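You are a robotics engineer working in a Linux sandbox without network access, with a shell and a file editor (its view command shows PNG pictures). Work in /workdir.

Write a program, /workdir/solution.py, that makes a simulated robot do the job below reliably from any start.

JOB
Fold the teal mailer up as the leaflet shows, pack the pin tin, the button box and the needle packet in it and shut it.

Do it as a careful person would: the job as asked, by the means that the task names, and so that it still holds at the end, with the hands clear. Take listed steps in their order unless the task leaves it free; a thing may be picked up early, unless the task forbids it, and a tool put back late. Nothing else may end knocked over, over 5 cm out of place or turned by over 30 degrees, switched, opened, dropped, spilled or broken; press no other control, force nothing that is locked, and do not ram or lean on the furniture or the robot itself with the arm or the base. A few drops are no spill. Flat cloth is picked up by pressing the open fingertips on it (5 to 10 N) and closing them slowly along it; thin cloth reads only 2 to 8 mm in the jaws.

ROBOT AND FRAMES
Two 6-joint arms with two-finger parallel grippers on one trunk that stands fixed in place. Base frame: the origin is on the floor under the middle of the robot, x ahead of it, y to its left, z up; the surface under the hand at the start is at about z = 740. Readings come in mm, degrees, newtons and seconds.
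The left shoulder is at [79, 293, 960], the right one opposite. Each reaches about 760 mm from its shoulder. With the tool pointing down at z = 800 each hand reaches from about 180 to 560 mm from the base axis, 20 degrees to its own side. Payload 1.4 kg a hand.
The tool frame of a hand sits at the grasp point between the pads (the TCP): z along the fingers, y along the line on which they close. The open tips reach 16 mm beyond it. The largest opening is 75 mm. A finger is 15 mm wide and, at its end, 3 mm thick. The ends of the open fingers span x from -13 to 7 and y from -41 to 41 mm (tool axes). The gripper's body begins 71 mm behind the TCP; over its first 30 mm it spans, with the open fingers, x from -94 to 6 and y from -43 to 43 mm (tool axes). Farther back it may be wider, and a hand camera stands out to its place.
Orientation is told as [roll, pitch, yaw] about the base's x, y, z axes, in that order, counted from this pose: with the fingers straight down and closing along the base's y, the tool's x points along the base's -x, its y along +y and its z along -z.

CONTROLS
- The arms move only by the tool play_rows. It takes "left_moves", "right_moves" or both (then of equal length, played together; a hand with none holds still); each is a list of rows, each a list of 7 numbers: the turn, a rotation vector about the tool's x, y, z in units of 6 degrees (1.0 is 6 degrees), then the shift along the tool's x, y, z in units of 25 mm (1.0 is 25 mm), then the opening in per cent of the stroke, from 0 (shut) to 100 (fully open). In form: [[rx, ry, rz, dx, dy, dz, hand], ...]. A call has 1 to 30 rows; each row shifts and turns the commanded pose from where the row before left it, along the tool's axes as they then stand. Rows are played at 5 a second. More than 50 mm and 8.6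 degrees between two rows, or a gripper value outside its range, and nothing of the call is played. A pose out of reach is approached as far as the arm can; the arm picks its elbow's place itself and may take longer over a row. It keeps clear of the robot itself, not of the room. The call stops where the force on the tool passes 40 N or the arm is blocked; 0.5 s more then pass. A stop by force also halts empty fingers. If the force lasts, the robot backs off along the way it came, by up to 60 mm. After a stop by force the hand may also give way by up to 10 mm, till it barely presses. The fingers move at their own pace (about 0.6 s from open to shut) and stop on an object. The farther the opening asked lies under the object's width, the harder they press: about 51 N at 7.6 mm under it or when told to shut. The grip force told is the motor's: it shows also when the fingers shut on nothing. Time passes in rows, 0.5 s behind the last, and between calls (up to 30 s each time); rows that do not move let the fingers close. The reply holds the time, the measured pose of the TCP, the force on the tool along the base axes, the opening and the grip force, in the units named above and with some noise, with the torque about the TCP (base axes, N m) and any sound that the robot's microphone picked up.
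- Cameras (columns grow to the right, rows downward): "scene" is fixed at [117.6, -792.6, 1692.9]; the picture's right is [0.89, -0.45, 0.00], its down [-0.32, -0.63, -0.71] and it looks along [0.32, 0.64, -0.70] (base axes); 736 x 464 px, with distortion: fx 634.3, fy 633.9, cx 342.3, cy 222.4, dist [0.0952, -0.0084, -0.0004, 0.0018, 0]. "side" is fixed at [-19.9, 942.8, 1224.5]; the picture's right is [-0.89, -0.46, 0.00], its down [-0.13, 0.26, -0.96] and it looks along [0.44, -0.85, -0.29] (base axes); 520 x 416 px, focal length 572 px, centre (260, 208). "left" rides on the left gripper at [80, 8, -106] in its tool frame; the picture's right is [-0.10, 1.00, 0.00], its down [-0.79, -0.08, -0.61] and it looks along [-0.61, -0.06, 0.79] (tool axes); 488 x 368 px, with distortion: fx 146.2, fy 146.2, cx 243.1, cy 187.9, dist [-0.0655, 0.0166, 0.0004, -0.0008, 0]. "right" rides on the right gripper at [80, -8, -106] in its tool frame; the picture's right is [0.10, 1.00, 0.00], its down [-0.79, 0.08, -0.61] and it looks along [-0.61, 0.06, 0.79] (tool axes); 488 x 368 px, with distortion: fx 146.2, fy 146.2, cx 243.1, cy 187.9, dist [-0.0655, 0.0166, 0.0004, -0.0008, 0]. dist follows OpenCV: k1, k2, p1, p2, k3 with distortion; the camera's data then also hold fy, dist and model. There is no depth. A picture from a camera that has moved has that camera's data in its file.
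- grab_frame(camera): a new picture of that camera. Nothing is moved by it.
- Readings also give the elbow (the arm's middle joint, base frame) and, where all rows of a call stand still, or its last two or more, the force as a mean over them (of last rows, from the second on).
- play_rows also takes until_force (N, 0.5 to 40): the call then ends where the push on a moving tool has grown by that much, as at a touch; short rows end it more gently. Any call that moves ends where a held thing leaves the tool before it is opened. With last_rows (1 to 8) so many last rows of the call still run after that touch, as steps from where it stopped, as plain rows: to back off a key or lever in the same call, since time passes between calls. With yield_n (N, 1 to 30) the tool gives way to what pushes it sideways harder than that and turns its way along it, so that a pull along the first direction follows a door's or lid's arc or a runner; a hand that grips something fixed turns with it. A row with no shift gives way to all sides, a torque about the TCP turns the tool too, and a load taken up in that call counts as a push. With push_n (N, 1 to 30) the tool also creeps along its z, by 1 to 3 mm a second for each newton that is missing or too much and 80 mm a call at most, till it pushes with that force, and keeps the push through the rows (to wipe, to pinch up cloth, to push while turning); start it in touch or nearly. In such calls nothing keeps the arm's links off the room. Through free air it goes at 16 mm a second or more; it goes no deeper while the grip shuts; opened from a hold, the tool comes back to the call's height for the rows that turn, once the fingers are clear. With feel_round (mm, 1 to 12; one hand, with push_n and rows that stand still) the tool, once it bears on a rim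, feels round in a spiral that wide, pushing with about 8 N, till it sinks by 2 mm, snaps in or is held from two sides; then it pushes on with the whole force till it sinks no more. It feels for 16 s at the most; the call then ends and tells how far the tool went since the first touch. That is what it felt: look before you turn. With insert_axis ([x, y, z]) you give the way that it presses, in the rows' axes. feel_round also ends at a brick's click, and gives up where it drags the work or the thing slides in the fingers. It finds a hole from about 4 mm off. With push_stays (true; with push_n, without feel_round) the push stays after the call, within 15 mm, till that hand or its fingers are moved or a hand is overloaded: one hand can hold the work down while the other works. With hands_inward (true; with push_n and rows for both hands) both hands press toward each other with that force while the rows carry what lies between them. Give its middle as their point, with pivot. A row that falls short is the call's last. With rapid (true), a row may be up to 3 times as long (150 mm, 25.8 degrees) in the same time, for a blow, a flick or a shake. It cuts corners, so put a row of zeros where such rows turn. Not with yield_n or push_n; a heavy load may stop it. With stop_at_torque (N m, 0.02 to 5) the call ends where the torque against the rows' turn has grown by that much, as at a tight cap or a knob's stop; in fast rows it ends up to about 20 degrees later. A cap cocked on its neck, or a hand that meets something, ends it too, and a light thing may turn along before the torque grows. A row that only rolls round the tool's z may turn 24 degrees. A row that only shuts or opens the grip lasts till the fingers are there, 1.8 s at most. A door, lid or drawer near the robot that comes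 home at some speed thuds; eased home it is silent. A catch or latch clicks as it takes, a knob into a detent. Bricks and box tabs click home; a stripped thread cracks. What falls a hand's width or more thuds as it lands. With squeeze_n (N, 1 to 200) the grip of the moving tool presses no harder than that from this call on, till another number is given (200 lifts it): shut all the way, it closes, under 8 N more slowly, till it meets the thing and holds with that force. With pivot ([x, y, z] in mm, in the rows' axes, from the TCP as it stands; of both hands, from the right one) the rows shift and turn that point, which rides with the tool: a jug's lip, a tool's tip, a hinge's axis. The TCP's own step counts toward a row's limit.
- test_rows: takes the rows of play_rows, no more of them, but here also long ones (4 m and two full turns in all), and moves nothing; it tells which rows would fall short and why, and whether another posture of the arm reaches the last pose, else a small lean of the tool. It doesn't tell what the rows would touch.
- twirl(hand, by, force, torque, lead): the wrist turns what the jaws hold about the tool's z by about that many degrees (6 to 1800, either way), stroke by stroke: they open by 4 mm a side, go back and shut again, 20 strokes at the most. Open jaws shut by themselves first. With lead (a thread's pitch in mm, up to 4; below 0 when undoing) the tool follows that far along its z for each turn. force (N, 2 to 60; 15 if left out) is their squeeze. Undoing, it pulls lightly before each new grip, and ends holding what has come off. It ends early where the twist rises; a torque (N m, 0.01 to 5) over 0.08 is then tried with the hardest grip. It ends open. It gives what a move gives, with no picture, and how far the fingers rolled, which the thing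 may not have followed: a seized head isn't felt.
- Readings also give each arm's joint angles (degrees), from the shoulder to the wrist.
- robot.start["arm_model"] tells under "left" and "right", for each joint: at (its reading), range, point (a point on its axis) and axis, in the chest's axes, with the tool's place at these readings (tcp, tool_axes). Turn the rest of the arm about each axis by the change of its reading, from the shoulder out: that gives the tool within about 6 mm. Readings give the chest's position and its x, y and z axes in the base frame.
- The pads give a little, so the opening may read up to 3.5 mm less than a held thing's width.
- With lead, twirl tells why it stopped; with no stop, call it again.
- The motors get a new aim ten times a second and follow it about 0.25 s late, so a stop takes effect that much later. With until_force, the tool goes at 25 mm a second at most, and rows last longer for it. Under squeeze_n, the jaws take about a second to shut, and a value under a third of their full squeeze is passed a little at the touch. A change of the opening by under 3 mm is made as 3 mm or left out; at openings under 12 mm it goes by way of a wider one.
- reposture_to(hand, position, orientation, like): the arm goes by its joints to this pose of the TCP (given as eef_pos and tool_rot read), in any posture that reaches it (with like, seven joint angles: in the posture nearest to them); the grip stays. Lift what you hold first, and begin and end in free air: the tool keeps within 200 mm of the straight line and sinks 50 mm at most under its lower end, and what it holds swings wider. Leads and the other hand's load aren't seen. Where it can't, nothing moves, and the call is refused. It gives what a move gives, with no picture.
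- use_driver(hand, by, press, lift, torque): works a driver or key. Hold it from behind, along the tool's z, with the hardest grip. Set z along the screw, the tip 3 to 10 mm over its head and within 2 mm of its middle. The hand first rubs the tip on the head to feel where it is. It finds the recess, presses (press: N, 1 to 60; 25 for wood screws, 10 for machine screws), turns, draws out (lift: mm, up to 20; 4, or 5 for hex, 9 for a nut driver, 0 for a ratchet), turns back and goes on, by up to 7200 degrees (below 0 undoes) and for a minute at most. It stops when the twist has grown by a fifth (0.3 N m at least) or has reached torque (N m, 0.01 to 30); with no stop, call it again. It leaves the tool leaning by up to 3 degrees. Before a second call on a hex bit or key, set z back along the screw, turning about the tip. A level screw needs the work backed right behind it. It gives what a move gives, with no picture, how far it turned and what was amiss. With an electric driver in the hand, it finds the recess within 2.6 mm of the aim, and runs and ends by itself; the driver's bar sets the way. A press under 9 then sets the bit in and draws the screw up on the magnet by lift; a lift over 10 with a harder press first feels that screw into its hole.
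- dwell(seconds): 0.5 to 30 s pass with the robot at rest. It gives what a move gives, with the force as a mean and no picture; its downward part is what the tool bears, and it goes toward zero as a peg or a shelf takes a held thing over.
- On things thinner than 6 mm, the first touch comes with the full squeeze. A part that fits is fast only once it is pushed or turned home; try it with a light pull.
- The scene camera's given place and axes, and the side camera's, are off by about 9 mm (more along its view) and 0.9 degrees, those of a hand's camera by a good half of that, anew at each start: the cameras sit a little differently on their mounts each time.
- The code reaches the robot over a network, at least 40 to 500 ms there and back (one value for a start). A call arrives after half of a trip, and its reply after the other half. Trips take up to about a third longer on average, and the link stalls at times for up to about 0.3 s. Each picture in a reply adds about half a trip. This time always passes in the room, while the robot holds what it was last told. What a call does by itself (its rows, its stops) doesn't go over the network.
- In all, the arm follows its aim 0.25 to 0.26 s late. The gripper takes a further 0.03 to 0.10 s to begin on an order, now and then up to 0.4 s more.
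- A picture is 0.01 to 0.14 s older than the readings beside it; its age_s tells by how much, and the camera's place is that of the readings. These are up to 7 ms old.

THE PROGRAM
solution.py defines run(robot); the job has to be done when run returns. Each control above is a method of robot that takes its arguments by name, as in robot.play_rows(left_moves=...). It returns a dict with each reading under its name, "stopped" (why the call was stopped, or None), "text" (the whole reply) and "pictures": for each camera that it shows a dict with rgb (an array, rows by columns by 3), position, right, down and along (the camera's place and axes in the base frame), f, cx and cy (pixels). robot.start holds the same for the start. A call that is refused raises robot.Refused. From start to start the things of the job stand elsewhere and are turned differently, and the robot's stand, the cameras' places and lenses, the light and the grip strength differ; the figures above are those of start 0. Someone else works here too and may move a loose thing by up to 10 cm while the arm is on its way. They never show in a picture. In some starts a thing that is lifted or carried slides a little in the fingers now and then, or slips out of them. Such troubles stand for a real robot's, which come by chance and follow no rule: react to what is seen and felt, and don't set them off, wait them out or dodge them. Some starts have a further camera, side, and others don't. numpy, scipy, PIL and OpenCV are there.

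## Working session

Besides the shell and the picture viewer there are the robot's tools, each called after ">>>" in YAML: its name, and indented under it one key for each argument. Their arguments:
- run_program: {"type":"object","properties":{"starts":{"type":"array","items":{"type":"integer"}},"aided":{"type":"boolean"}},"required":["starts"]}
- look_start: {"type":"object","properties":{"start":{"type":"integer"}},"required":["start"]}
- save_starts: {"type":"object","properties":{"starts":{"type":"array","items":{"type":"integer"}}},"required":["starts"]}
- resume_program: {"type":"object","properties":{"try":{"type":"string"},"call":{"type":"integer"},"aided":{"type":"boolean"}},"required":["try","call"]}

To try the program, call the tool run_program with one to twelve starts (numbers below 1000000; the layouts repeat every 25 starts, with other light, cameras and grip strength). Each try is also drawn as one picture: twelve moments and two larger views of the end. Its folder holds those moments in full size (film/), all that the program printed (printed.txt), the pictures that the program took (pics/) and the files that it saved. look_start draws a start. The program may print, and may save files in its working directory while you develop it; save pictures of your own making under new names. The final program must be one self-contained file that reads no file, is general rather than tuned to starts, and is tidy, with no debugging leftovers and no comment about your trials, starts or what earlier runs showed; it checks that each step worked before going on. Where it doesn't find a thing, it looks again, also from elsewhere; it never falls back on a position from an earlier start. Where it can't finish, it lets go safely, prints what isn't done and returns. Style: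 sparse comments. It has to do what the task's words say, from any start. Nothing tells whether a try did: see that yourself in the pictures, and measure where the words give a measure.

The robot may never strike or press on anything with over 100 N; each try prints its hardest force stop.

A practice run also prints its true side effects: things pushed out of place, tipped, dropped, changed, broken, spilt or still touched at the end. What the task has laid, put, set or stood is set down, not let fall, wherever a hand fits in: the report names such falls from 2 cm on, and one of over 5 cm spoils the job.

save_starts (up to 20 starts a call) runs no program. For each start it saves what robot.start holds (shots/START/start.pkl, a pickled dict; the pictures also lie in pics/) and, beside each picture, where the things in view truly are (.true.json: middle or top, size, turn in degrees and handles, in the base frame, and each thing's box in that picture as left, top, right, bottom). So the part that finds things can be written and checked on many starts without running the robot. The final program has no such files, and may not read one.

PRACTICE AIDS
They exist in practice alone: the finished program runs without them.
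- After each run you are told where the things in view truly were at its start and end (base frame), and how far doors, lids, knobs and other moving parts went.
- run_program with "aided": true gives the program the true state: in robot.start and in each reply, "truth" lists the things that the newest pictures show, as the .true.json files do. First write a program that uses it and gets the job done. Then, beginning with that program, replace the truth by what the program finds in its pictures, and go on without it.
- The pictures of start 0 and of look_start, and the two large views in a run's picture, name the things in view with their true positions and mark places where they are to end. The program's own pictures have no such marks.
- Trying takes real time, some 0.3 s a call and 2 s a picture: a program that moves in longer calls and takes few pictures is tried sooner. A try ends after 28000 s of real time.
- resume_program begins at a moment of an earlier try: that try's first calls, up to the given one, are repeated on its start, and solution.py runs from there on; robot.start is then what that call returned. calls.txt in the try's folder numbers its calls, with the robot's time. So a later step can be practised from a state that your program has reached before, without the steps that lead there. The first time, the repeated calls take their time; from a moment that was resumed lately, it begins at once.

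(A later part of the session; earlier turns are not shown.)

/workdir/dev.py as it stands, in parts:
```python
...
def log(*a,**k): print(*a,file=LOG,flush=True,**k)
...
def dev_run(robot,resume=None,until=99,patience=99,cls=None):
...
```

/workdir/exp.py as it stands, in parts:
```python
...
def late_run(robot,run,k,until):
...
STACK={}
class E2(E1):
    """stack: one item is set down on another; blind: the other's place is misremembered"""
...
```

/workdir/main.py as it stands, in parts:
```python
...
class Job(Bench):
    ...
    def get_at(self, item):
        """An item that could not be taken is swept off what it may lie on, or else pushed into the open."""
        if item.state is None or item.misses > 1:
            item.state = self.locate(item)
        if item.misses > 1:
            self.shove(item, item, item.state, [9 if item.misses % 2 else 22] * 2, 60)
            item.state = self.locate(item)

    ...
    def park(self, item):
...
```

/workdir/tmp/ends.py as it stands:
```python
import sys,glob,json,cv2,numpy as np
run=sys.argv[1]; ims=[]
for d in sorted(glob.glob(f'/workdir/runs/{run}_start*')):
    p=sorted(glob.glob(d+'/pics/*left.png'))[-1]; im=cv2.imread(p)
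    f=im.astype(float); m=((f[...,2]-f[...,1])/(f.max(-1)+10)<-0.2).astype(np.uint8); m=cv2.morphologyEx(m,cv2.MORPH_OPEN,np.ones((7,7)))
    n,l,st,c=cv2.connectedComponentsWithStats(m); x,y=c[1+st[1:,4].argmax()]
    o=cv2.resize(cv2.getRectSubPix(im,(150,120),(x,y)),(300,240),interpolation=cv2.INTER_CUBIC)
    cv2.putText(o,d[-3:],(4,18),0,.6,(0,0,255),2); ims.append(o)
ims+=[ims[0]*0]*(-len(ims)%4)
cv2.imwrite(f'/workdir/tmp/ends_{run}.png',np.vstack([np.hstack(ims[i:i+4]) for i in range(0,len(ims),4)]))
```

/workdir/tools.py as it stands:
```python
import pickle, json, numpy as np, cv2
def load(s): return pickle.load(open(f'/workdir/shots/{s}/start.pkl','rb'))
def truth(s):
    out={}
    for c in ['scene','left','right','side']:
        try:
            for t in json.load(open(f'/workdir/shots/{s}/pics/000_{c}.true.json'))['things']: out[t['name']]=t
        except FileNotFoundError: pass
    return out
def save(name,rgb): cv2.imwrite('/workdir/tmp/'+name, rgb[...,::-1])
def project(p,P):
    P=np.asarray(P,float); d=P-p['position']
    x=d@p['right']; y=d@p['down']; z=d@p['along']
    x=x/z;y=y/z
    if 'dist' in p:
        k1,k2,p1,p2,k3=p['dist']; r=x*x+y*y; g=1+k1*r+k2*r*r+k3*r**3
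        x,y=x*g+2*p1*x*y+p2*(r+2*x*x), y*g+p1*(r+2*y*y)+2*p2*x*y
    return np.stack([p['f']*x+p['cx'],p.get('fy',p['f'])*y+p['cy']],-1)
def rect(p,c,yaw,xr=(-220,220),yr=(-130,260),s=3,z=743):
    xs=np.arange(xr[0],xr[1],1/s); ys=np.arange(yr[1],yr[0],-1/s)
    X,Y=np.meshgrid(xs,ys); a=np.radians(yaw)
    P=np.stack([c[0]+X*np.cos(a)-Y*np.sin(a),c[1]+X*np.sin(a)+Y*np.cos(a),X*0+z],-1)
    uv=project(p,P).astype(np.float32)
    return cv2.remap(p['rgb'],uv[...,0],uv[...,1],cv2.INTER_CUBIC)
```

```bash
cd /workdir && python tmp/ends.py 096; cat dev.py
```

```text
import sys,pickle,time,copy,traceback,glob,os; sys.path.insert(0,'/workdir')
import main
from main import *
np.set_printoptions(precision=1,suppress=True,linewidth=220)
LOG=open('log.txt','w'); TRACE=open('trace.txt','w'); MOVES=[]
def log(*a,**k): print(*a,file=LOG,flush=True,**k)
main.print=lambda *a:log('!!',*a)
def f0(v): return ','.join(f'{x:.0f}' for x in v)
TNAME={'front wall':'front','back wall':'back','lid':'lid','tuck flap':'tuck'}
for n,s in(('left',-1),('right',1)):
    for a,b in(('front ear','front ear'),('back ear','back ear'),('outer wall','outer wall'),('wall top','wall top'),('inner wall','inner wall'),('lid wing','wing')): TNAME[f'{n} {a}']=(b,s)
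def short(k): return k if isinstance(k,str) else k[0][0]+k[0].split()[-1][:3]+'-+'[k[1]>0]
class Spy:
    def __init__(s,robot,g): s.robot=robot; s.g=g
    def __getattr__(s,k):
        f=getattr(s.robot,k)
        if k in('play_rows','dwell'): s.g.calls+=1
        return f
    def grab_frame(s,**k):
        s.g.calls+=1; r=s.robot.grab_frame(**k); s.g.spy({'t':s.g.t,**r}); return r
class Dev(Job):
    def __init__(s,robot):
        s.calls=0; s.truth=flat_state(0,0,0); s.titems={}; s.pics=[]; s.tilt=0; s.age=np.zeros(22); s.aided='truth' in robot.start; s.fmax=0
        super().__init__(Spy(robot,s)); s.note(robot.start)
    def note(s,r):
        s.spy(r)
        if 'left the tool' in (r.get('stopped') or ''): log('  left',s.calls)
        elif r.get('stopped') or 'out of reach' in r['text']: log('   STOP',s.calls,[l[:260] for l in r['text'].split('\n') if 'reach' in l or 'stop' in l or 'short' in l],'qL',f0(np.delete(r['left_joint angles'],2)),'qR',f0(np.delete(r['right_joint angles'],2)))
        for l in r['text'].split('\n'):
            if 'heard' in l: log('   ',s.calls,l[:80])
        s.fmax=max(s.fmax,*[np.linalg.norm(r[h+'_contact_force']) for h in('left','right')])
        super().note(r)
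        if s.box is not None: s.trace()
        return r
    def trace(s):
        fr=[f.name+':'+str(f.lineno) for f in traceback.extract_stack() if f.filename.endswith('main.py') and f.name not in('play','move','work','note','jaws','move_both','wait','approach')][-1]
        out=f'{s.calls} {fr}'; B=inv(s.frame); last=s.__dict__.setdefault('last',{})
        for a in s.arms:
            p=apply(B@a.pose,TIP); k=last.get(a.name)
            if k is None or np.linalg.norm(k[:3]-p)>1 or abs(k[3]-a.width)>.6 or (s.__dict__.get('verbose') is a):
                out+=f" {a.name[0]} {f0(p)} d{f0(p-apply(B@a.aim,TIP))} F{f0(B[:3,:3]@a.reply[a.name+'_contact_force'])} w{a.width:.1f}"+(f" g{a.reply[a.name+'_finger_force']:.0f}" if 5<a.width<22 else ''); last[a.name]=np.r_[p,a.width]
        if s.aided:
            old=last.setdefault('truth',s.truth.copy())
            for k,i in SLOT.items():
                if abs(s.truth[i]-old[i])>(.9 if k[0]=='wall top' else 2): out+=f' {short(k)}={s.truth[i]:.0f}'; old[i]=s.truth[i]
            if np.abs(s.truth-old)[:4].max()>1 or abs(s.tilt-last.get('tilt',0))>1: old[:4]=s.truth[:4]; last['tilt']=s.tilt; out+=' box'+f0([*apply(B,s.truth[:3])[:2],wrap(s.truth[3]-s.box[3]),s.tilt])
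        print(out,file=TRACE,flush=True)
    def spy(s,r):
        for t in r.get('truth',[]):
            if t['name']=='teal mailer': s.truth[[0,1,3]]=*t['centre'][:2],t['yaw']; s.tilt=t['tilt']; s.age[0]=r['t']
            elif t['name'][12:] in TNAME: k=SLOT[TNAME[t['name'][12:]]]; s.truth[k]=t['now']; s.age[k]=r['t']
            elif 'teal' not in t['name']: s.titems[t['name']]=(*t['centre'],t.get('yaw'),t.get('tilt'))
    @property
    def t(s): return s.left.reply['t']
    def picture(s,arm):
        v=super().picture(arm); r={k:x for k,x in arm.reply.items() if k not in('truth','text','pictures')}
        s.pics.append(dict(h=arm.name,r=r,p=v.lens,errors=arm.errors.copy(),truth=s.truth.copy(),age=s.t-s.age,items=dict(s.titems),box=None if s.box is None else s.box.copy(),expected=dict(s.expected),locked=dict(s.locked),call=s.calls)); return v
    def place(s):
        e=wrap(s.box-s.truth)[[0,1,3]]
        return f0(s.box[[0,1,3]])+(' err %.1f,%.1f,%.1f'%tuple(e) if s.aided else '')
    def look(s,arm,like=None,**k):
        if s.seen_by is arm: return
        n=len(s.pics); old=s.box.copy(); exp=dict(s.expected)
        try: super().look(arm,like,**k)
        finally:
            out=[]
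            for k,i in SLOT.items():
                fresh=s.aided and s.t-s.age[i]<1
                if k in exp or abs(s.box[i]-old[i])>5 or (fresh and abs(s.box[i]-s.truth[i])>6): out.append(f'{short(k)} {s.box[i]:.0f}'+(f'/{s.truth[i]:.0f}' if fresh else ''))
            log(f'  look {arm.name[0]} #{n}'+'+'*(len(s.pics)-n-1),s.place(),f'mv {np.hypot(*(s.box-old)[:2]):.0f}',*out)
    def find_blank_again(s,arm): super().find_blank_again(arm); log('  blank',s.place())
    def carry(s,arm,place): log('  carry',arm.name[0],f0(place)); super().carry(arm,place)
    def push(s,*a): lag=super().push(*a); log(f'  push lag {lag:.1f}'); return lag
    def check_grip(s,arm):
        if not 1<arm.width<4.5: log('  width',arm.width)
        super().check_grip(arm)
    def titem(s,item):
        t=[v for k,v in s.titems.items() if item.name in k]
        return t[0] if t else None
    def ierr(s,item):
        t=s.titem(item)
        if item.state is None: return 'none'
        return f0(item.state[[0,1,3]])+(' err %.1f,%.1f,%.0f z%.0f tilt%.0f'%(item.state[0]-t[0],item.state[1]-t[1],wrap(item.state[3]-t[3],180),t[2],t[4] or 0) if t else '')
    def check_hold(s,item,grip):
        if item.state is not None: log('  pick',item.name[:3],s.ierr(item),'w',s.left.width)
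        super().check_hold(item,grip)
    def register(s,view):
        r=super().register(view)
        if r is None: log('  register none')
        return r
    def locate(s,item):
        st=super().locate(item); old,item.state=item.state,st
        log('  locate',item.name[:3],s.ierr(item),'in box',f0(apply(inv(s.frame),st[:3]))); item.state=old; return st
    def shove(s,item,shape,state,h,l):
        log('  shove',item.name[:3],h,f0(state[[0,1,3]]),s.titem(item)); super().shove(item,shape,state,h,l)
    def check_neighbours(s,item,view,place):
        old=[i.state for i in s.items]; super().check_neighbours(item,view,place)
        for i,o in zip(s.items,old):
            if i.state is not o: log('  neighbour',i.name[:3],f0(o[:2]),'->',s.ierr(i))
    def regain_aim(s,arm):
        r=super().regain_aim(arm)
        if r: log('  !! regain',arm.name,s.calls)
        return r
    def look_inside(s,item):
        r=super().look_inside(item); t=s.titem(item)
        log('  inside',item.name[:3],r[0],'?' if r[1] is None else f0(r[1][:2]),'/',f0(apply(inv(placement(s.truth)),t[:3]))+' y%.0f t%.0f'%(wrap(t[3]-s.truth[3],180),t[4] or 0) if t else ''); return r
    def survey(s):
        super().survey(); log('  survey',s.place(),'table',f0([s.near,np.median(s.far),s.left_end,s.right_end]),*[s.ierr(i) for i in s.items],sep=' | ')
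    def dump(s):
        pickle.dump(dict(pics=s.pics,mount={a.name:a.mount for a in s.arms},errors={a.name:a.errors for a in s.arms}),open('pics.pkl','wb'))
    def attempt(s,name,step,*args):
        s.save(); log(f'[{s.index}] {name} t={s.t:.0f} call={s.calls} F{s.fmax:.0f}'); s.fmax=0; s.index+=1
        if s.index>s.until: raise KeyboardInterrupt
        return super().attempt(name,step,*args)
    def withdraw(s):
        s.fails+=1
        if s.fails>s.patience: raise KeyboardInterrupt
        super().withdraw()
    def save(s):
        d={k:v for k,v in s.__dict__.items() if k not in('robot','pics','until','patience','fails')}
        if s.index>5: d['sightings']=[]
        if s.index>0:
            keep=[a.reply for a in s.arms]
            for a in s.arms: a.reply={k:x for k,x in a.reply.items() if k!='pictures'}
            ev=[(v,v.evidence,v.rgb,v.yellowness) for v,*_ in s.sightings]
            for v,*_ in ev: v.evidence=v.rgb=v.yellowness=None
            pickle.dump(d,open(f'state{s.index:02d}.pkl','wb'))
            for v,a,b,c in ev: v.evidence,v.rgb,v.yellowness=a,b,c
            for a,r in zip(s.arms,keep): a.reply=r
    def steps(s): return super().steps()[s.index:]
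def dev_run(robot,resume=None,until=99,patience=99,cls=None):
    cls=cls or Dev
    if resume and robot.start['t']>1:
        for name,k in resume:
            d=pickle.load(open(glob.glob(f'/workdir/runs/{name}*')[0]+f'/state{k:02d}.pkl','rb'))
            if np.allclose(d['left'].reply['left_eef_pos']+d['left'].reply['right_eef_pos'],robot.start['left_eef_pos']+robot.start['right_eef_pos'],atol=1.5) and abs(d['left'].reply['t']-robot.start['t'])<40: break
        else: log('no state matches')
        g=cls.__new__(cls); g.__dict__.update(d); g.robot=Spy(robot,g); g.pics=[]; g.__dict__.setdefault('berth',5); g.__dict__.setdefault('carried',None); g.__dict__.setdefault('platform',np.array([186.,872])); [setattr(a,'place',b) for a,b in zip(g.items,((-30.5,-18),(26.5,-18),(-1,26)))]
    else: g=cls(robot); g.index=0
    g.until,g.patience,g.fails=until,patience,0
    try: g.carry_out()
    except KeyboardInterrupt: log('cut at',g.t,g.calls)
    except Exception: log(traceback.format_exc())
    g.dump()
```

View /workdir/tmp/ends_096.png

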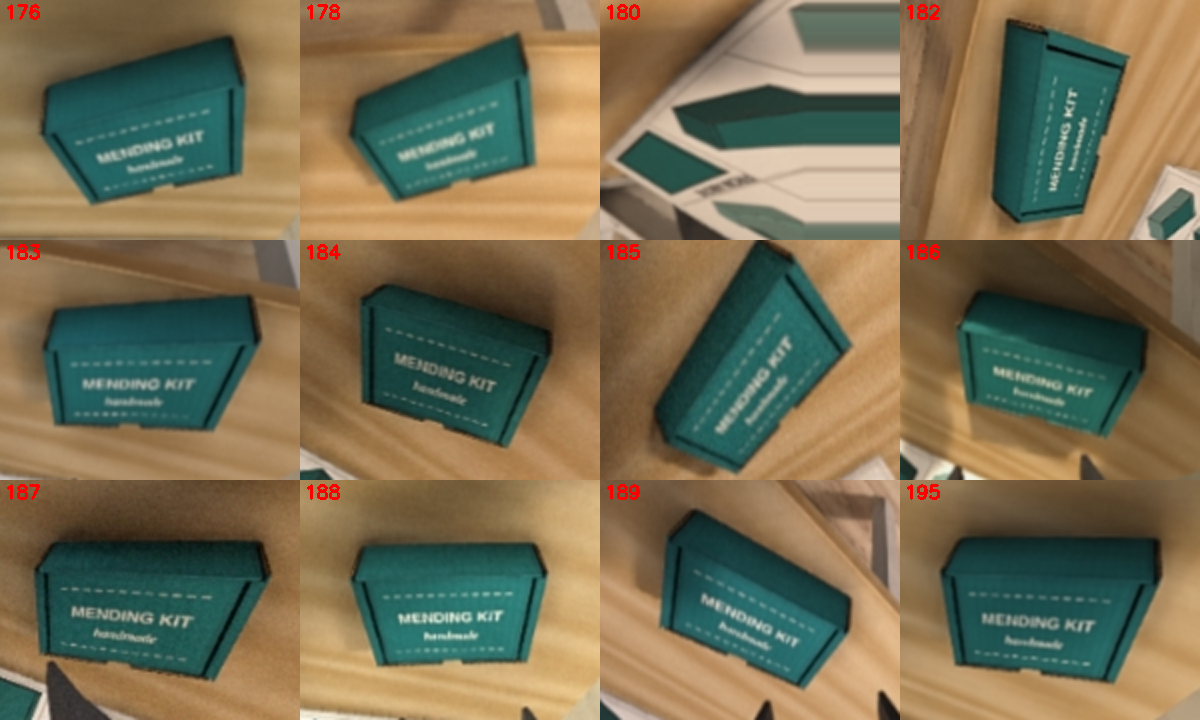

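```bash
cd /workdir && for s in 55 50 67 71; do echo == $s; sed -n '/stack t=/,$p' runs/097_start$s/log.txt | cut -c1-170 | head -30; done
```

```text
== 55
[4] stack t=190 call=78 F3
  pick but 283,137,-91 err 0.4,-2.5,0 z748 tilt0 w 32.4
  stacked {'pin tin': (508.0, 144.0, 748.0, -1.0, 0), 'button box': (377.0, 109.0, 757.0, 90.0, 23), 'needle packet': (388.0, 139.0, 748.0, 180.0, 0), 'ribbon reel': (520
[5] retake button box t=214 call=91 F2
  pick but 374,107,-86 err -0.9,-1.9,-0 z758 tilt23 w 32.8
[6] retake needle packet t=235 call=104 F3
  pick nee 389,141,-1 err 2.2,-0.2,0 z748 tilt0 w 25.0
  items {'pin tin': (508.0, 144.0, 748.0, -1.0, 0), 'button box': (315.0, 144.0, 748.0, 91.0, 0), 'needle packet': (389.0, 141.0, 748.0, 180.0, 0), 'ribbon reel': (520.0,
!! The mailer is folded, packed and shut.
== 50
[4] stack t=144 call=60 F3
  pick pin 527,182,-11 err 1.0,0.4,-0 z748 tilt0 w 33.3
  stacked {'pin tin': (347.0, 180.0, 764.0, 21.0, 0), 'button box': (345.0, 188.0, 748.0, 180.0, 0), 'needle packet': (417.0, 187.0, 748.0, 180.0, 0), 'ribbon reel': (566
[5] retake pin tin t=166 call=73 F4
  pick pin 359,186,24 err 14.2,8.6,-2 z764 tilt1 w 33.6
  neighbour but 343,188 -> 504,190,87 err 19.5,-0.6,-88 z803 tilt0
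!! Could not retake pin tin: its place has been taken.
  locate pin 335,176,19 err -7.1,-2.6,0 z764 tilt0 in box -248,251,6
  pick pin 353,182,21 err 11.2,3.4,-0 z764 tilt0 w 33.3
  neighbour but 504,190 -> 346,186,88 err 22.6,-4.6,89 z804 tilt0
!! Could not retake pin tin: its place has been taken.
  locate pin 343,179,21 err 0.1,2.4,1 z764 tilt0 in box -242,258,6
  locate pin 339,181,22 err -4.2,3.8,2 z764 tilt0 in box -247,257,6
  pick pin 339,181,22 err -2.2,4.8,-0 z764 tilt1 w 55.0
[6] retake button box t=286 call=139 F7
!! Could not retake button box: the button box has been moved.
  pick but 341,177,19 err -0.0,1.8,0 z748 tilt1 w 32.6
  items {'pin tin': (509.0, 183.0, 748.0, 0.0, 0), 'button box': (340.0, 187.0, 748.0, -180.0, 0), 'needle packet': (417.0, 187.0, 748.0, 180.0, 0), 'ribbon reel': (566.0
!! The mailer is folded, packed and shut.
== 67
[4] stack t=170 call=73 F5
  pick nee 512,234,1 err 4.5,-0.3,-1 z748 tilt0 w 25.1
  stacked {'pin tin': (421.0, 237.0, 748.0, -180.0, 0), 'button box': (595.0, 235.0, 748.0, 1.0, 0), 'needle packet': (447.0, 228.0, 764.0, -180.0, 0), 'ribbon reel': (56
[5] retake pin tin t=189 call=86 F7
  pick pin 424,236,-1 err 2.7,2.4,-0 z748 tilt0 w 33.4
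[6] retake needle packet t=208 call=99 F3
  pick nee 457,229,-0 err 2.4,1.3,-0 z748 tilt0 w 25.1
  items {'pin tin': (375.0, 235.0, 748.0, -179.0, 0), 'button box': (595.0, 235.0, 748.0, 1.0, 0), 'needle packet': (448.0, 235.0, 748.0, 180.0, 0), 'ribbon reel': (566.0
!! The mailer is folded, packed and shut.
== 71
[4] stack t=176 call=73 F4
[5] blind park t=176 call=73 F0
  pick but 312,182,89 err -2.5,-1.4,1 z748 tilt0 w 32.9
  neighbour nee 435,98 -> 429,188,-1 err -0.1,-1.4,-1 z748 tilt0
!! Could not blind park: its place has been taken.
Traceback (most recent call last):
  File "/workdir/dev.py", line 141, in dev_run
    try: g.carry_out()
         ~~~~~~~~~~~^^
  File "/workdir/main.py", line 2073, in carry_out
    while steps and self.attempt(*steps[0]):
                    ~~~~~~~~~~~~^^^^^^^^^^^
  File "/workdir/dev.py", line 114, in attempt
    return super().attempt(name,step,*args)
           ~~~~~~~~~~~~~~~^^^^^^^^^^^^^^^^^
  File "/workdir/main.py", line 2064, in attempt
    step(*arguments)
    ~~~~^^^^^^^^^^^^
  File "/workdir/exp.py", line 78, in stack
    s.plan_parking=once; s.attempt('blind park',s.park,top); log('  items',s.titems); return
                         ~~~~~~~~~^^^^^^^^^^^^^^^^^^^^^^^^^
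  File "/workdir/dev.py", line 114, in attempt
    return super().attempt(name,step,*args)
           ~~~~~~~~~~~~~~~^^^^^^^^^^^^^^^^^
  File "/workdir/main.py", line 2064, in attempt
    step(*arguments)
    ~~~~^^^^^^^^^^^^
  File "/workdir/main.py", line 1603, in park
    grip, slot = self.plan_parking(item)
                 ~~~~~~~~~~~~~~~~~^^^^^^
```

```bash
cd /workdir && cat >> exp.py <<'EOF'
class E3(E2):
    def stack(s):
        s.misses=s.case[-1]; s.case=s.case[:-1]; s.first=True; super().stack()
    def retake(s,item):
        if s.first and item is s.items[s.case[1]] or s.first and s.misses==3: item.misses=s.misses; s.first=False
        s.get_at(item); log('  after get_at',{k[:3]:v for k,v in s.titems.items() if 'ree' not in k and 'leaf' not in k}); s.park(item)
EOF
cat > solution.py <<'EOF'
import sys; sys.path.insert(0,'/workdir')
from exp import *
STACK.update({5:('stack',1,2,-14,-26,90,2),0:('stack',0,1,4,-6,20,2),17:('stack',0,2,-20,-10,0,2),21:('stack',1,2,0,-40,0,3),7:('stack',0,1,0,-42,0,3)})
def run(robot):
    if robot.start['t']>1: late_run(robot,'091_start139',16,17)
    else: dev_run(robot,patience=12,cls=E3)
EOF
python -c "import solution"
```

```text
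(no output)
```

>>> run_program:
  starts: [55,50,67,71,82]
  aided: true

```text
start 55: the program ran to its end; ended at 274 s after 128 calls; force stops 0; side effects: none; picture: runs/098_start55/film.png
truly, at the start (base frame, mm): teal mailer middle [399.0, -184.0, 741.0], turned -25.0 degrees; pin tin middle [296.0, 61.0, 748.0], turned -51.0 degrees; teal mailer inside top [400.0, -180.0, 743.0], turned -25.0 degrees; button box middle [286.0, -37.0, 748.0], turned -134.0 degrees; needle packet middle [382.0, 109.0, 748.0], turned 174.0 degrees; teal mailer front wall middle [367.0, -250.0, 741.0], turned to 0.0 degrees (shut 90.0, open 0.0); teal mailer left front ear middle [282.0, -208.0, 741.0], turned to -0.0 degrees (shut 90.0, open 0.0); teal mailer right front ear middle [453.0, -290.0, 741.0], turned to -0.0 degrees (shut 90.0, open 0.0); teal mailer left outer wall middle [303.0, -138.0, 741.0], turned to -0.0 degrees (shut 90.0, open 0.0); teal mailer right outer wall middle [494.0, -229.0, 741.0], turned to -0.0 degrees (shut 90.0, open 0.0); teal mailer back wall middle [430.0, -117.0, 741.0], turned to -0.0 degrees (shut 90.0, open 0.0); teal mailer left wall top middle [275.0, -125.0, 741.0], turned to -0.0 degrees (shut 90.0, open 0.0); teal mailer right wall top middle [522.0, -242.0, 741.0], turned to -0.0 degrees (shut 90.0, open 0.0); teal mailer left back ear middle [344.0, -77.0, 741.0], turned to 0.0 degrees (shut 90.0, open 0.0); teal mailer right back ear middle [515.0, -159.0, 741.0], turned to 0.0 degrees (shut 90.0, open 0.0); teal mailer left inner wall middle [248.0, -112.0, 741.0], turned to -0.0 degrees (shut 90.0, open 0.0)
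truly, at the end (base frame, mm): teal mailer middle [399.0, -184.0, 741.0], turned -25.0 degrees; pin tin middle [508.0, 141.0, 748.0], turned 0.0 degrees; teal mailer inside top [400.0, -180.0, 743.0], turned -25.0 degrees; button box middle [301.0, 146.0, 748.0], turned -93.0 degrees; needle packet middle [373.0, 141.0, 748.0], turned 180.0 degrees; ribbon reel middle [358.0, -545.0, 778.0], turned 0.0 degrees; ribbon reel middle [304.0, -545.0, 778.0], turned 0.0 degrees; ribbon reel middle [412.0, -545.0, 778.0], turned 0.0 degrees; reel holder middle [412.0, -545.0, 747.0], turned 0.0 degrees; ribbon reel middle [466.0, -545.0, 778.0], turned 0.0 degrees; teal mailer front wall middle [367.0, -250.0, 741.0], turned to 0.0 degrees (shut 90.0, open 0.0); teal mailer right front ear middle [453.0, -290.0, 741.0], turned to -0.0 degrees (shut 90.0, open 0.0); ribbon reel middle [520.0, -545.0, 778.0], turned 0.0 degrees; teal mailer left lid wing middle [383.0, -14.0, 741.0], turned to 0.0 degrees (shut 90.0, open 0.0); teal mailer left front ear middle [282.0, -208.0, 741.0], turned to -0.0 degrees (shut 90.0, open 0.0); teal mailer tuck flap middle [491.0, 11.0, 741.0], turned to -0.0 degrees (shut 90.0, open 0.0)
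truly, parts that move: teal mailer front wall turns from 90 (shut) to 0 (open) degrees: 0 at the start, 0 to 0 on the way, 0 at the end; teal mailer left front ear turns from 90 (shut) to 0 (open) degrees: -0 at the start, -0 to -0 on the way, -0 at the end; teal mailer right front ear turns from 90 (shut) to 0 (open) degrees: -0 at the start, -0 to -0 on the way, -0 at the end; teal mailer left outer wall turns from 90 (shut) to 0 (open) degrees: -0 at the start, -0 to -0 on the way, -0 at the end; teal mailer right outer wall turns from 90 (shut) to 0 (open) degrees: -0 at the start, -0 to -0 on the way, -0 at the end; teal mailer back wall turns from 90 (shut) to 0 (open) degrees: -0 at the start, -0 to -0 on the way, -0 at the end; teal mailer left wall top turns from 90 (shut) to 0 (open) degrees: -0 at the start, -0 to -0 on the way, -0 at the end; teal mailer right wall top turns from 90 (shut) to 0 (open) degrees: -0 at the start, -0 to -0 on the way, -0 at the end

start 50: the program ran to its end; ended at 257 s after 118 calls; force stops 0; side effects: none; picture: runs/098_start50/film.png
truly, at the start (base frame, mm): teal mailer middle [440.0, -161.0, 741.0], turned -28.0 degrees; pin tin middle [525.0, 182.0, 748.0], turned -11.0 degrees; teal mailer inside top [442.0, -157.0, 743.0], turned -28.0 degrees; button box middle [343.0, 78.0, 748.0], turned -169.0 degrees; needle packet middle [424.0, 98.0, 748.0], turned 112.0 degrees; teal mailer front wall middle [406.0, -226.0, 741.0], turned to 0.0 degrees (shut 90.0, open 0.0); teal mailer left front ear middle [322.0, -181.0, 741.0], turned to -0.0 degrees (shut 90.0, open 0.0); teal mailer left outer wall middle [346.0, -111.0, 741.0], turned to -0.0 degrees (shut 90.0, open 0.0); teal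 mailer left wall top middle [319.0, -97.0, 741.0], turned to -0.0 degrees (shut 90.0, open 0.0); teal mailer left lid wing middle [431.0, 9.0, 741.0], turned to 0.0 degrees (shut 90.0, open 0.0); teal mailer right front ear middle [491.0, -269.0, 741.0], turned to -0.0 degrees (shut 90.0, open 0.0); teal mailer left inner wall middle [292.0, -83.0, 741.0], turned to -0.0 degrees (shut 90.0, open 0.0); teal mailer left back ear middle [390.0, -52.0, 741.0], turned to 0.0 degrees (shut 90.0, open 0.0); teal mailer back wall middle [474.0, -95.0, 741.0], turned to -0.0 degrees (shut 90.0, open 0.0); teal mailer right outer wall middle [534.0, -210.0, 741.0], turned to -0.0 degrees (shut 90.0, open 0.0); teal mailer right wall top middle [561.0, -224.0, 741.0], turned to -0.0 degrees (shut 90.0, open 0.0)
truly, at the end (base frame, mm): teal mailer middle [440.0, -161.0, 741.0], turned -28.0 degrees; pin tin middle [510.0, 192.0, 748.0], turned 0.0 degrees; teal mailer inside top [442.0, -157.0, 743.0], turned -28.0 degrees; button box middle [344.0, 192.0, 748.0], turned -179.0 degrees; needle packet middle [417.0, 191.0, 748.0], turned -180.0 degrees; ribbon reel middle [404.0, -495.0, 778.0], turned 0.0 degrees; ribbon reel middle [458.0, -495.0, 778.0], turned 0.0 degrees; teal mailer front wall middle [406.0, -226.0, 741.0], turned to 0.0 degrees (shut 90.0, open 0.0); teal mailer right front ear middle [491.0, -269.0, 741.0], turned to -0.0 degrees (shut 90.0, open 0.0); ribbon reel middle [512.0, -495.0, 778.0], turned 0.0 degrees; teal mailer left front ear middle [322.0, -181.0, 741.0], turned to -0.0 degrees (shut 90.0, open 0.0); reel holder middle [512.0, -495.0, 747.0], turned 0.0 degrees; ribbon reel middle [566.0, -495.0, 778.0], turned 0.0 degrees; teal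 mailer left lid wing middle [431.0, 9.0, 741.0], turned to 0.0 degrees (shut 90.0, open 0.0); teal mailer right outer wall middle [534.0, -210.0, 741.0], turned to -0.0 degrees (shut 90.0, open 0.0); teal mailer left outer wall middle [346.0, -111.0, 741.0], turned to -0.0 degrees (shut 90.0, open 0.0)
truly, parts that move: teal mailer front wall turns from 90 (shut) to 0 (open) degrees: 0 at the start, 0 to 0 on the way, 0 at the end; teal mailer left front ear turns from 90 (shut) to 0 (open) degrees: -0 at the start, -0 to -0 on the way, -0 at the end; teal mailer left outer wall turns from 90 (shut) to 0 (open) degrees: -0 at the start, -0 to -0 on the way, -0 at the end; teal mailer left wall top turns from 90 (shut) to 0 (open) degrees: -0 at the start, -0 to -0 on the way, -0 at the end; teal mailer left lid wing turns from 90 (shut) to 0 (open) degrees: 0 at the start, 0 to 0 on the way, 0 at the end; teal mailer right front ear turns from 90 (shut) to 0 (open) degrees: -0 at the start, -0 to -0 on the way, -0 at the end; teal mailer left inner wall turns from 90 (shut) to 0 (open) degrees: -0 at the start, -0 to -0 on the way, -0 at the end; teal mailer left back ear turns from 90 (shut) to 0 (open) degrees: 0 at the start, 0 to 0 on the way, 0 at the end

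start 67: the program ran to its end; ended at 305 s after 136 calls; force stops 0; side effects: none; picture: runs/098_start67/film.png
truly, at the start (base frame, mm): teal mailer middle [420.0, -114.0, 741.0], turned -109.0 degrees; pin tin middle [425.0, 141.0, 748.0], turned 113.0 degrees; teal mailer inside top [424.0, -116.0, 743.0], turned -109.0 degrees; button box middle [654.0, 162.0, 748.0], turned -17.0 degrees; needle packet middle [516.0, 133.0, 748.0], turned -153.0 degrees; teal mailer front wall middle [351.0, -90.0, 741.0], turned to 0.0 degrees (shut 90.0, open 0.0); teal mailer right front ear middle [321.0, -180.0, 741.0], turned to -0.0 degrees (shut 90.0, open 0.0); teal mailer left front ear middle [383.0, -1.0, 741.0], turned to -0.0 degrees (shut 90.0, open 0.0); teal mailer right outer wall middle [385.0, -214.0, 741.0], turned to -0.0 degrees (shut 90.0, open 0.0); teal mailer right wall top middle [375.0, -243.0, 741.0], turned to -0.0 degrees (shut 90.0, open 0.0); teal mailer left outer wall middle [455.0, -14.0, 741.0], turned to -0.0 degrees (shut 90.0, open 0.0); teal mailer back wall middle [490.0, -139.0, 741.0], turned to -0.0 degrees (shut 90.0, open 0.0); teal mailer right inner wall middle [365.0, -272.0, 741.0], turned to -0.0 degrees (shut 90.0, open 0.0); teal mailer left wall top middle [466.0, 15.0, 741.0], turned to -0.0 degrees (shut 90.0, open 0.0); teal mailer right back ear middle [457.0, -228.0, 741.0], turned to 0.0 degrees (shut 90.0, open 0.0); teal mailer left back ear middle [520.0, -49.0, 741.0], turned to 0.0 degrees (shut 90.0, open 0.0)
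truly, at the end (base frame, mm): 
truly, parts that move: teal mailer front wall turns from 90 (shut) to 0 (open) degrees: 0 at the start, 0 to 0 on the way, 0 at the end; teal mailer right front ear turns from 90 (shut) to 0 (open) degrees: -0 at the start, -0 to -0 on the way, -0 at the end; teal mailer left front ear turns from 90 (shut) to 0 (open) degrees: -0 at the start, -0 to -0 on the way, -0 at the end; teal mailer right outer wall turns from 90 (shut) to 0 (open) degrees: -0 at the start, -0 to -0 on the way, -0 at the end; teal mailer right wall top turns from 90 (shut) to 0 (open) degrees: -0 at the start, -0 to -0 on the way, -0 at the end; teal mailer left outer wall turns from 90 (shut) to 0 (open) degrees: -0 at the start, -0 to -0 on the way, -0 at the end; teal mailer back wall turns from 90 (shut) to 0 (open) degrees: -0 at the start, -0 to -0 on the way, -0 at the end; teal mailer right inner wall turns from 90 (shut) to 0 (open) degrees: -0 at the start, -0 to -0 on the way, -0 at the end

start 71: the program ran to its end; ended at 291 s after 129 calls; force stops 0; side effects: none; picture: runs/098_start71/film.png
truly, at the start (base frame, mm): teal mailer middle [273.0, -124.0, 741.0], turned -98.0 degrees; pin tin middle [339.0, 127.0, 748.0], turned 3.0 degrees; teal mailer inside top [277.0, -124.0, 743.0], turned -98.0 degrees; button box middle [434.0, 53.0, 748.0], turned -173.0 degrees; needle packet middle [441.0, 133.0, 748.0], turned -112.0 degrees; teal mailer right back ear middle [331.0, -228.0, 741.0], turned to 0.0 degrees (shut 90.0, open 0.0); teal mailer back wall middle [346.0, -134.0, 741.0], turned to -0.0 degrees (shut 90.0, open 0.0); teal mailer left inner wall middle [297.0, 41.0, 741.0], turned to -0.0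 degrees (shut 90.0, open 0.0); teal mailer right lid wing middle [406.0, -231.0, 741.0], turned to 0.0 degrees (shut 90.0, open 0.0); teal mailer lid middle [418.0, -145.0, 741.0], turned to -0.0 degrees (shut 90.0, open 0.0); teal mailer left wall top middle [293.0, 12.0, 741.0], turned to -0.0 degrees (shut 90.0, open 0.0); teal mailer right outer wall middle [258.0, -229.0, 741.0], turned to -0.0 degrees (shut 90.0, open 0.0); teal mailer right wall top middle [253.0, -259.0, 741.0], turned to -0.0 degrees (shut 90.0, open 0.0); teal mailer left outer wall middle [288.0, -19.0, 741.0], turned to -0.0 degrees (shut 90.0, open 0.0); teal mailer right inner wall middle [249.0, -289.0, 741.0], turned to -0.0 degrees (shut 90.0, open 0.0); teal mailer left back ear middle [358.0, -40.0, 741.0], turned to 0.0 degrees (shut 90.0, open 0.0)
truly, at the end (base frame, mm): teal mailer middle [273.0, -124.0, 741.0], turned -98.0 degrees; pin tin middle [510.0, 187.0, 748.0], turned 0.0 degrees; teal mailer inside top [277.0, -124.0, 743.0], turned -98.0 degrees; button box middle [315.0, 191.0, 748.0], turned -90.0 degrees; needle packet middle [431.0, 188.0, 748.0], turned 0.0 degrees; ribbon reel middle [362.0, -495.0, 778.0], turned 0.0 degrees; ribbon reel middle [308.0, -495.0, 778.0], turned 0.0 degrees; ribbon reel middle [416.0, -495.0, 778.0], turned 0.0 degrees; ribbon reel middle [254.0, -495.0, 778.0], turned 0.0 degrees; teal mailer right inner wall middle [249.0, -289.0, 741.0], turned to -0.0 degrees (shut 90.0, open 0.0); reel holder middle [362.0, -495.0, 747.0], turned 0.0 degrees; teal mailer right wall top middle [253.0, -259.0, 741.0], turned to -0.0 degrees (shut 90.0, open 0.0); teal mailer right back ear middle [331.0, -228.0, 741.0], turned to 0.0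 degrees (shut 90.0, open 0.0); ribbon reel middle [470.0, -495.0, 778.0], turned 0.0 degrees; teal mailer right lid wing middle [406.0, -231.0, 741.0], turned to 0.0 degrees (shut 90.0, open 0.0); teal mailer right outer wall middle [258.0, -229.0, 741.0], turned to -0.0 degrees (shut 90.0, open 0.0)
truly, parts that move: teal mailer right back ear turns from 90 (shut) to 0 (open) degrees: 0 at the start, 0 to 0 on the way, 0 at the end; teal mailer back wall turns from 90 (shut) to 0 (open) degrees: -0 at the start, -0 to -0 on the way, -0 at the end; teal mailer left inner wall turns from 90 (shut) to 0 (open) degrees: -0 at the start, -0 to -0 on the way, -0 at the end; teal mailer right lid wing turns from 90 (shut) to 0 (open) degrees: 0 at the start, 0 to 0 on the way, 0 at the end; teal mailer lid turns from 90 (shut) to 0 (open) degrees: -0 at the start, -0 to -0 on the way, -0 at the end; teal mailer left wall top turns from 90 (shut) to 0 (open) degrees: -0 at the start, -0 to -0 on the way, -0 at the end; teal mailer right outer wall turns from 90 (shut) to 0 (open) degrees: -0 at the start, -0 to -0 on the way, -0 at the end; teal mailer right wall top turns from 90 (shut) to 0 (open) degrees: -0 at the start, -0 to -0 on the way, -0 at the end

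start 82: the program ran to its end; ended at 313 s after 128 calls; force stops 0; side effects: none; picture: runs/098_start82/film.png
truly, at the start (base frame, mm): teal mailer middle [447.0, -123.0, 741.0], turned -91.0 degrees; pin tin middle [559.0, 164.0, 748.0], turned 76.0 degrees; teal mailer inside top [451.0, -123.0, 743.0], turned -91.0 degrees; button box middle [554.0, 65.0, 748.0], turned 162.0 degrees; needle packet middle [635.0, 152.0, 748.0], turned -76.0 degrees; teal mailer front wall middle [373.0, -122.0, 741.0], turned to 0.0 degrees (shut 90.0, open 0.0); teal mailer right front ear middle [372.0, -217.0, 741.0], turned to -0.0 degrees (shut 90.0, open 0.0); teal mailer left front ear middle [377.0, -27.0, 741.0], turned to -0.0 degrees (shut 90.0, open 0.0); teal mailer left inner wall middle [451.0, 43.0, 741.0], turned to -0.0 degrees (shut 90.0, open 0.0); teal mailer right outer wall middle [444.0, -229.0, 741.0], turned to -0.0 degrees (shut 90.0, open 0.0); teal mailer left wall top middle [450.0, 13.0, 741.0], turned to -0.0 degrees (shut 90.0, open 0.0); teal mailer left outer wall middle [449.0, -17.0, 741.0], turned to -0.0 degrees (shut 90.0, open 0.0); teal mailer right wall top middle [444.0, -260.0, 741.0], turned to -0.0 degrees (shut 90.0, open 0.0); teal mailer right inner wall middle [443.0, -290.0, 741.0], turned to -0.0 degrees (shut 90.0, open 0.0); teal mailer back wall middle [521.0, -125.0, 741.0], turned to -0.0 degrees (shut 90.0, open 0.0); teal mailer right back ear middle [517.0, -220.0, 741.0], turned to 0.0 degrees (shut 90.0, open 0.0)
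truly, at the end (base frame, mm): teal mailer middle [447.0, -123.0, 741.0], turned -91.0 degrees; pin tin middle [540.0, 197.0, 748.0], turned -180.0 degrees; teal mailer inside top [451.0, -123.0, 743.0], turned -91.0 degrees; button box middle [465.0, 196.0, 748.0], turned -180.0 degrees; needle packet middle [392.0, 197.0, 748.0], turned -180.0 degrees; ribbon reel middle [404.0, -495.0, 778.0], turned 0.0 degrees; teal mailer right inner wall middle [443.0, -290.0, 741.0], turned to -0.0 degrees (shut 90.0, open 0.0); ribbon reel middle [458.0, -495.0, 778.0], turned 0.0 degrees; teal mailer right wall top middle [444.0, -260.0, 741.0], turned to -0.0 degrees (shut 90.0, open 0.0); teal mailer right front ear middle [372.0, -217.0, 741.0], turned to -0.0 degrees (shut 90.0, open 0.0); teal mailer right outer wall middle [444.0, -229.0, 741.0], turned to -0.0 degrees (shut 90.0, open 0.0); ribbon reel middle [512.0, -495.0, 778.0], turned 0.0 degrees; reel holder middle [512.0, -495.0, 747.0], turned 0.0 degrees; teal mailer left inner wall middle [451.0, 43.0, 741.0], turned to -0.0 degrees (shut 90.0, open 0.0); teal mailer right back ear middle [517.0, -220.0, 741.0], turned to 0.0 degrees (shut 90.0, open 0.0); ribbon reel middle [566.0, -495.0, 778.0], turned 0.0 degrees
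truly, parts that move: teal mailer front wall turns from 90 (shut) to 0 (open) degrees: 0 at the start, 0 to 0 on the way, 0 at the end; teal mailer right front ear turns from 90 (shut) to 0 (open) degrees: -0 at the start, -0 to -0 on the way, -0 at the end; teal mailer left front ear turns from 90 (shut) to 0 (open) degrees: -0 at the start, -0 to -0 on the way, -0 at the end; teal mailer left inner wall turns from 90 (shut) to 0 (open) degrees: -0 at the start, -0 to -0 on the way, -0 at the end; teal mailer right outer wall turns from 90 (shut) to 0 (open) degrees: -0 at the start, -0 to -0 on the way, -0 at the end; teal mailer left wall top turns from 90 (shut) to 0 (open) degrees: -0 at the start, -0 to -0 on the way, -0 at the end; teal mailer left outer wall turns from 90 (shut) to 0 (open) degrees: -0 at the start, -0 to -0 on the way, -0 at the end; teal mailer right wall top turns from 90 (shut) to 0 (open) degrees: -0 at the start, -0 to -0 on the way, -0 at the end
```

>>> resume_program:
  try: "091_start139"
  call: 501
  aided: true

```text
start 139: the program ran to its end; ended at 1310 s after 41 calls; force stops 0; side effects: none; picture: runs/099_start139/film.png
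truly, at the start (base frame, mm): teal mailer middle [503.0, -93.0, 741.0], turned 42.0 degrees; pin tin middle [673.0, 245.0, 748.0], turned 175.0 degrees; teal mailer inside top [500.0, -90.0, 743.0], turned 42.0 degrees; button box middle [468.0, 155.0, 748.0], turned 175.0 degrees; needle packet middle [606.0, 157.0, 748.0], turned -99.0 degrees; teal mailer tuck flap middle [360.0, 68.0, 741.0], turned to -0.0 degrees (shut 90.0, open 0.0); teal mailer left back ear middle [384.0, -102.0, 741.0], turned to 0.0 degrees (shut 90.0, open 0.0); teal mailer left lid wing middle [341.0, -41.0, 741.0], turned to 0.0 degrees (shut 90.0, open 0.0); teal mailer right lid wing middle [470.0, 75.0, 741.0], turned to 0.0 degrees (shut 90.0, open 0.0); teal mailer left inner wall middle [378.0, -203.0, 741.0], turned to -0.0 degrees (shut 90.0, open 0.0); teal mailer left wall top middle [401.0, -184.0, 741.0], turned to -0.0 degrees (shut 90.0, open 0.0); teal mailer lid middle [405.0, 17.0, 741.0], turned to -0.0 degrees (shut 90.0, open 0.0); teal mailer left outer wall middle [424.0, -163.0, 741.0], turned to -0.0 degrees (shut 90.0, open 0.0); teal mailer back wall middle [453.0, -37.0, 741.0], turned to -0.0 degrees (shut 90.0, open 0.0); teal mailer left front ear middle [480.0, -210.0, 741.0], turned to -0.0 degrees (shut 90.0, open 0.0); teal mailer right back ear middle [525.0, 25.0, 741.0], turned to 0.0 degrees (shut 90.0, open 0.0)
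truly, at the end (base frame, mm): teal mailer middle [380.0, 11.0, 741.0], turned 99.0 degrees; pin tin middle [405.0, -17.0, 751.0], turned 100.0 degrees; teal mailer inside top [376.0, 10.0, 743.0], turned 99.0 degrees; button box middle [398.0, 37.0, 751.0], turned 99.0 degrees; needle packet middle [355.0, 10.0, 751.0], turned -85.0 degrees; teal mailer left wall top middle [392.0, -63.0, 796.0], turned to 92.3 degrees (shut 90.0, open 0.0); teal mailer left lid wing middle [315.0, -88.0, 827.0], turned to 0.1 degrees (shut 90.0, open 0.0); teal mailer left inner wall middle [392.0, -60.0, 770.0], turned to 87.0 degrees (shut 90.0, open 0.0); teal mailer left outer wall middle [393.0, -67.0, 769.0], turned to 89.5 degrees (shut 90.0, open 0.0); teal mailer lid middle [301.0, -2.0, 827.0], turned to -46.2 degrees (shut 90.0, open 0.0); teal mailer front wall middle [426.0, 18.0, 769.0], turned to 89.9 degrees (shut 90.0, open 0.0); teal mailer back wall middle [334.0, 3.0, 769.0], turned to 89.4 degrees (shut 90.0, open 0.0); teal mailer tuck flap middle [252.0, -10.0, 874.0], turned to 0.3 degrees (shut 90.0, open 0.0); teal mailer right wall top middle [368.0, 85.0, 796.0], turned to 92.9 degrees (shut 90.0, open 0.0); teal mailer right inner wall middle [369.0, 81.0, 769.0], turned to 86.3 degrees (shut 90.0, open 0.0); teal mailer right lid wing middle [287.0, 84.0, 827.0], turned to -1.5 degrees (shut 90.0, open 0.0)
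truly, parts that move: teal mailer tuck flap turns from 90 (shut) to 0 (open) degrees: -0 at the start, -0 to 0.4 on the way, 0.3 at the end; teal mailer left back ear turns from 90 (shut) to 0 (open) degrees: 0 at the start, 0 to 89.4 on the way, 89.4 at the end; teal mailer left lid wing turns from 90 (shut) to 0 (open) degrees: 0 at the start, 0 to 0.1 on the way, 0.1 at the end; teal mailer right lid wing turns from 90 (shut) to 0 (open) degrees: 0 at the start, -4.8 to 0 on the way, -1.5 at the end; teal mailer left inner wall turns from 90 (shut) to 0 (open) degrees: -0 at the start, -0 to 87 on the way, 87 at the end; teal mailer left wall top turns from 90 (shut) to 0 (open) degrees: -0 at the start, -0 to 92.3 on the way, 92.3 at the end; teal mailer lid turns from 90 (shut) to 0 (open) degrees: -0 at the start, -51.3 to -0 on the way, -46.2 at the end; teal mailer left outer wall turns from 90 (shut) to 0 (open) degrees: -0 at the start, -0 to 89.5 on the way, 89.5 at the end
```

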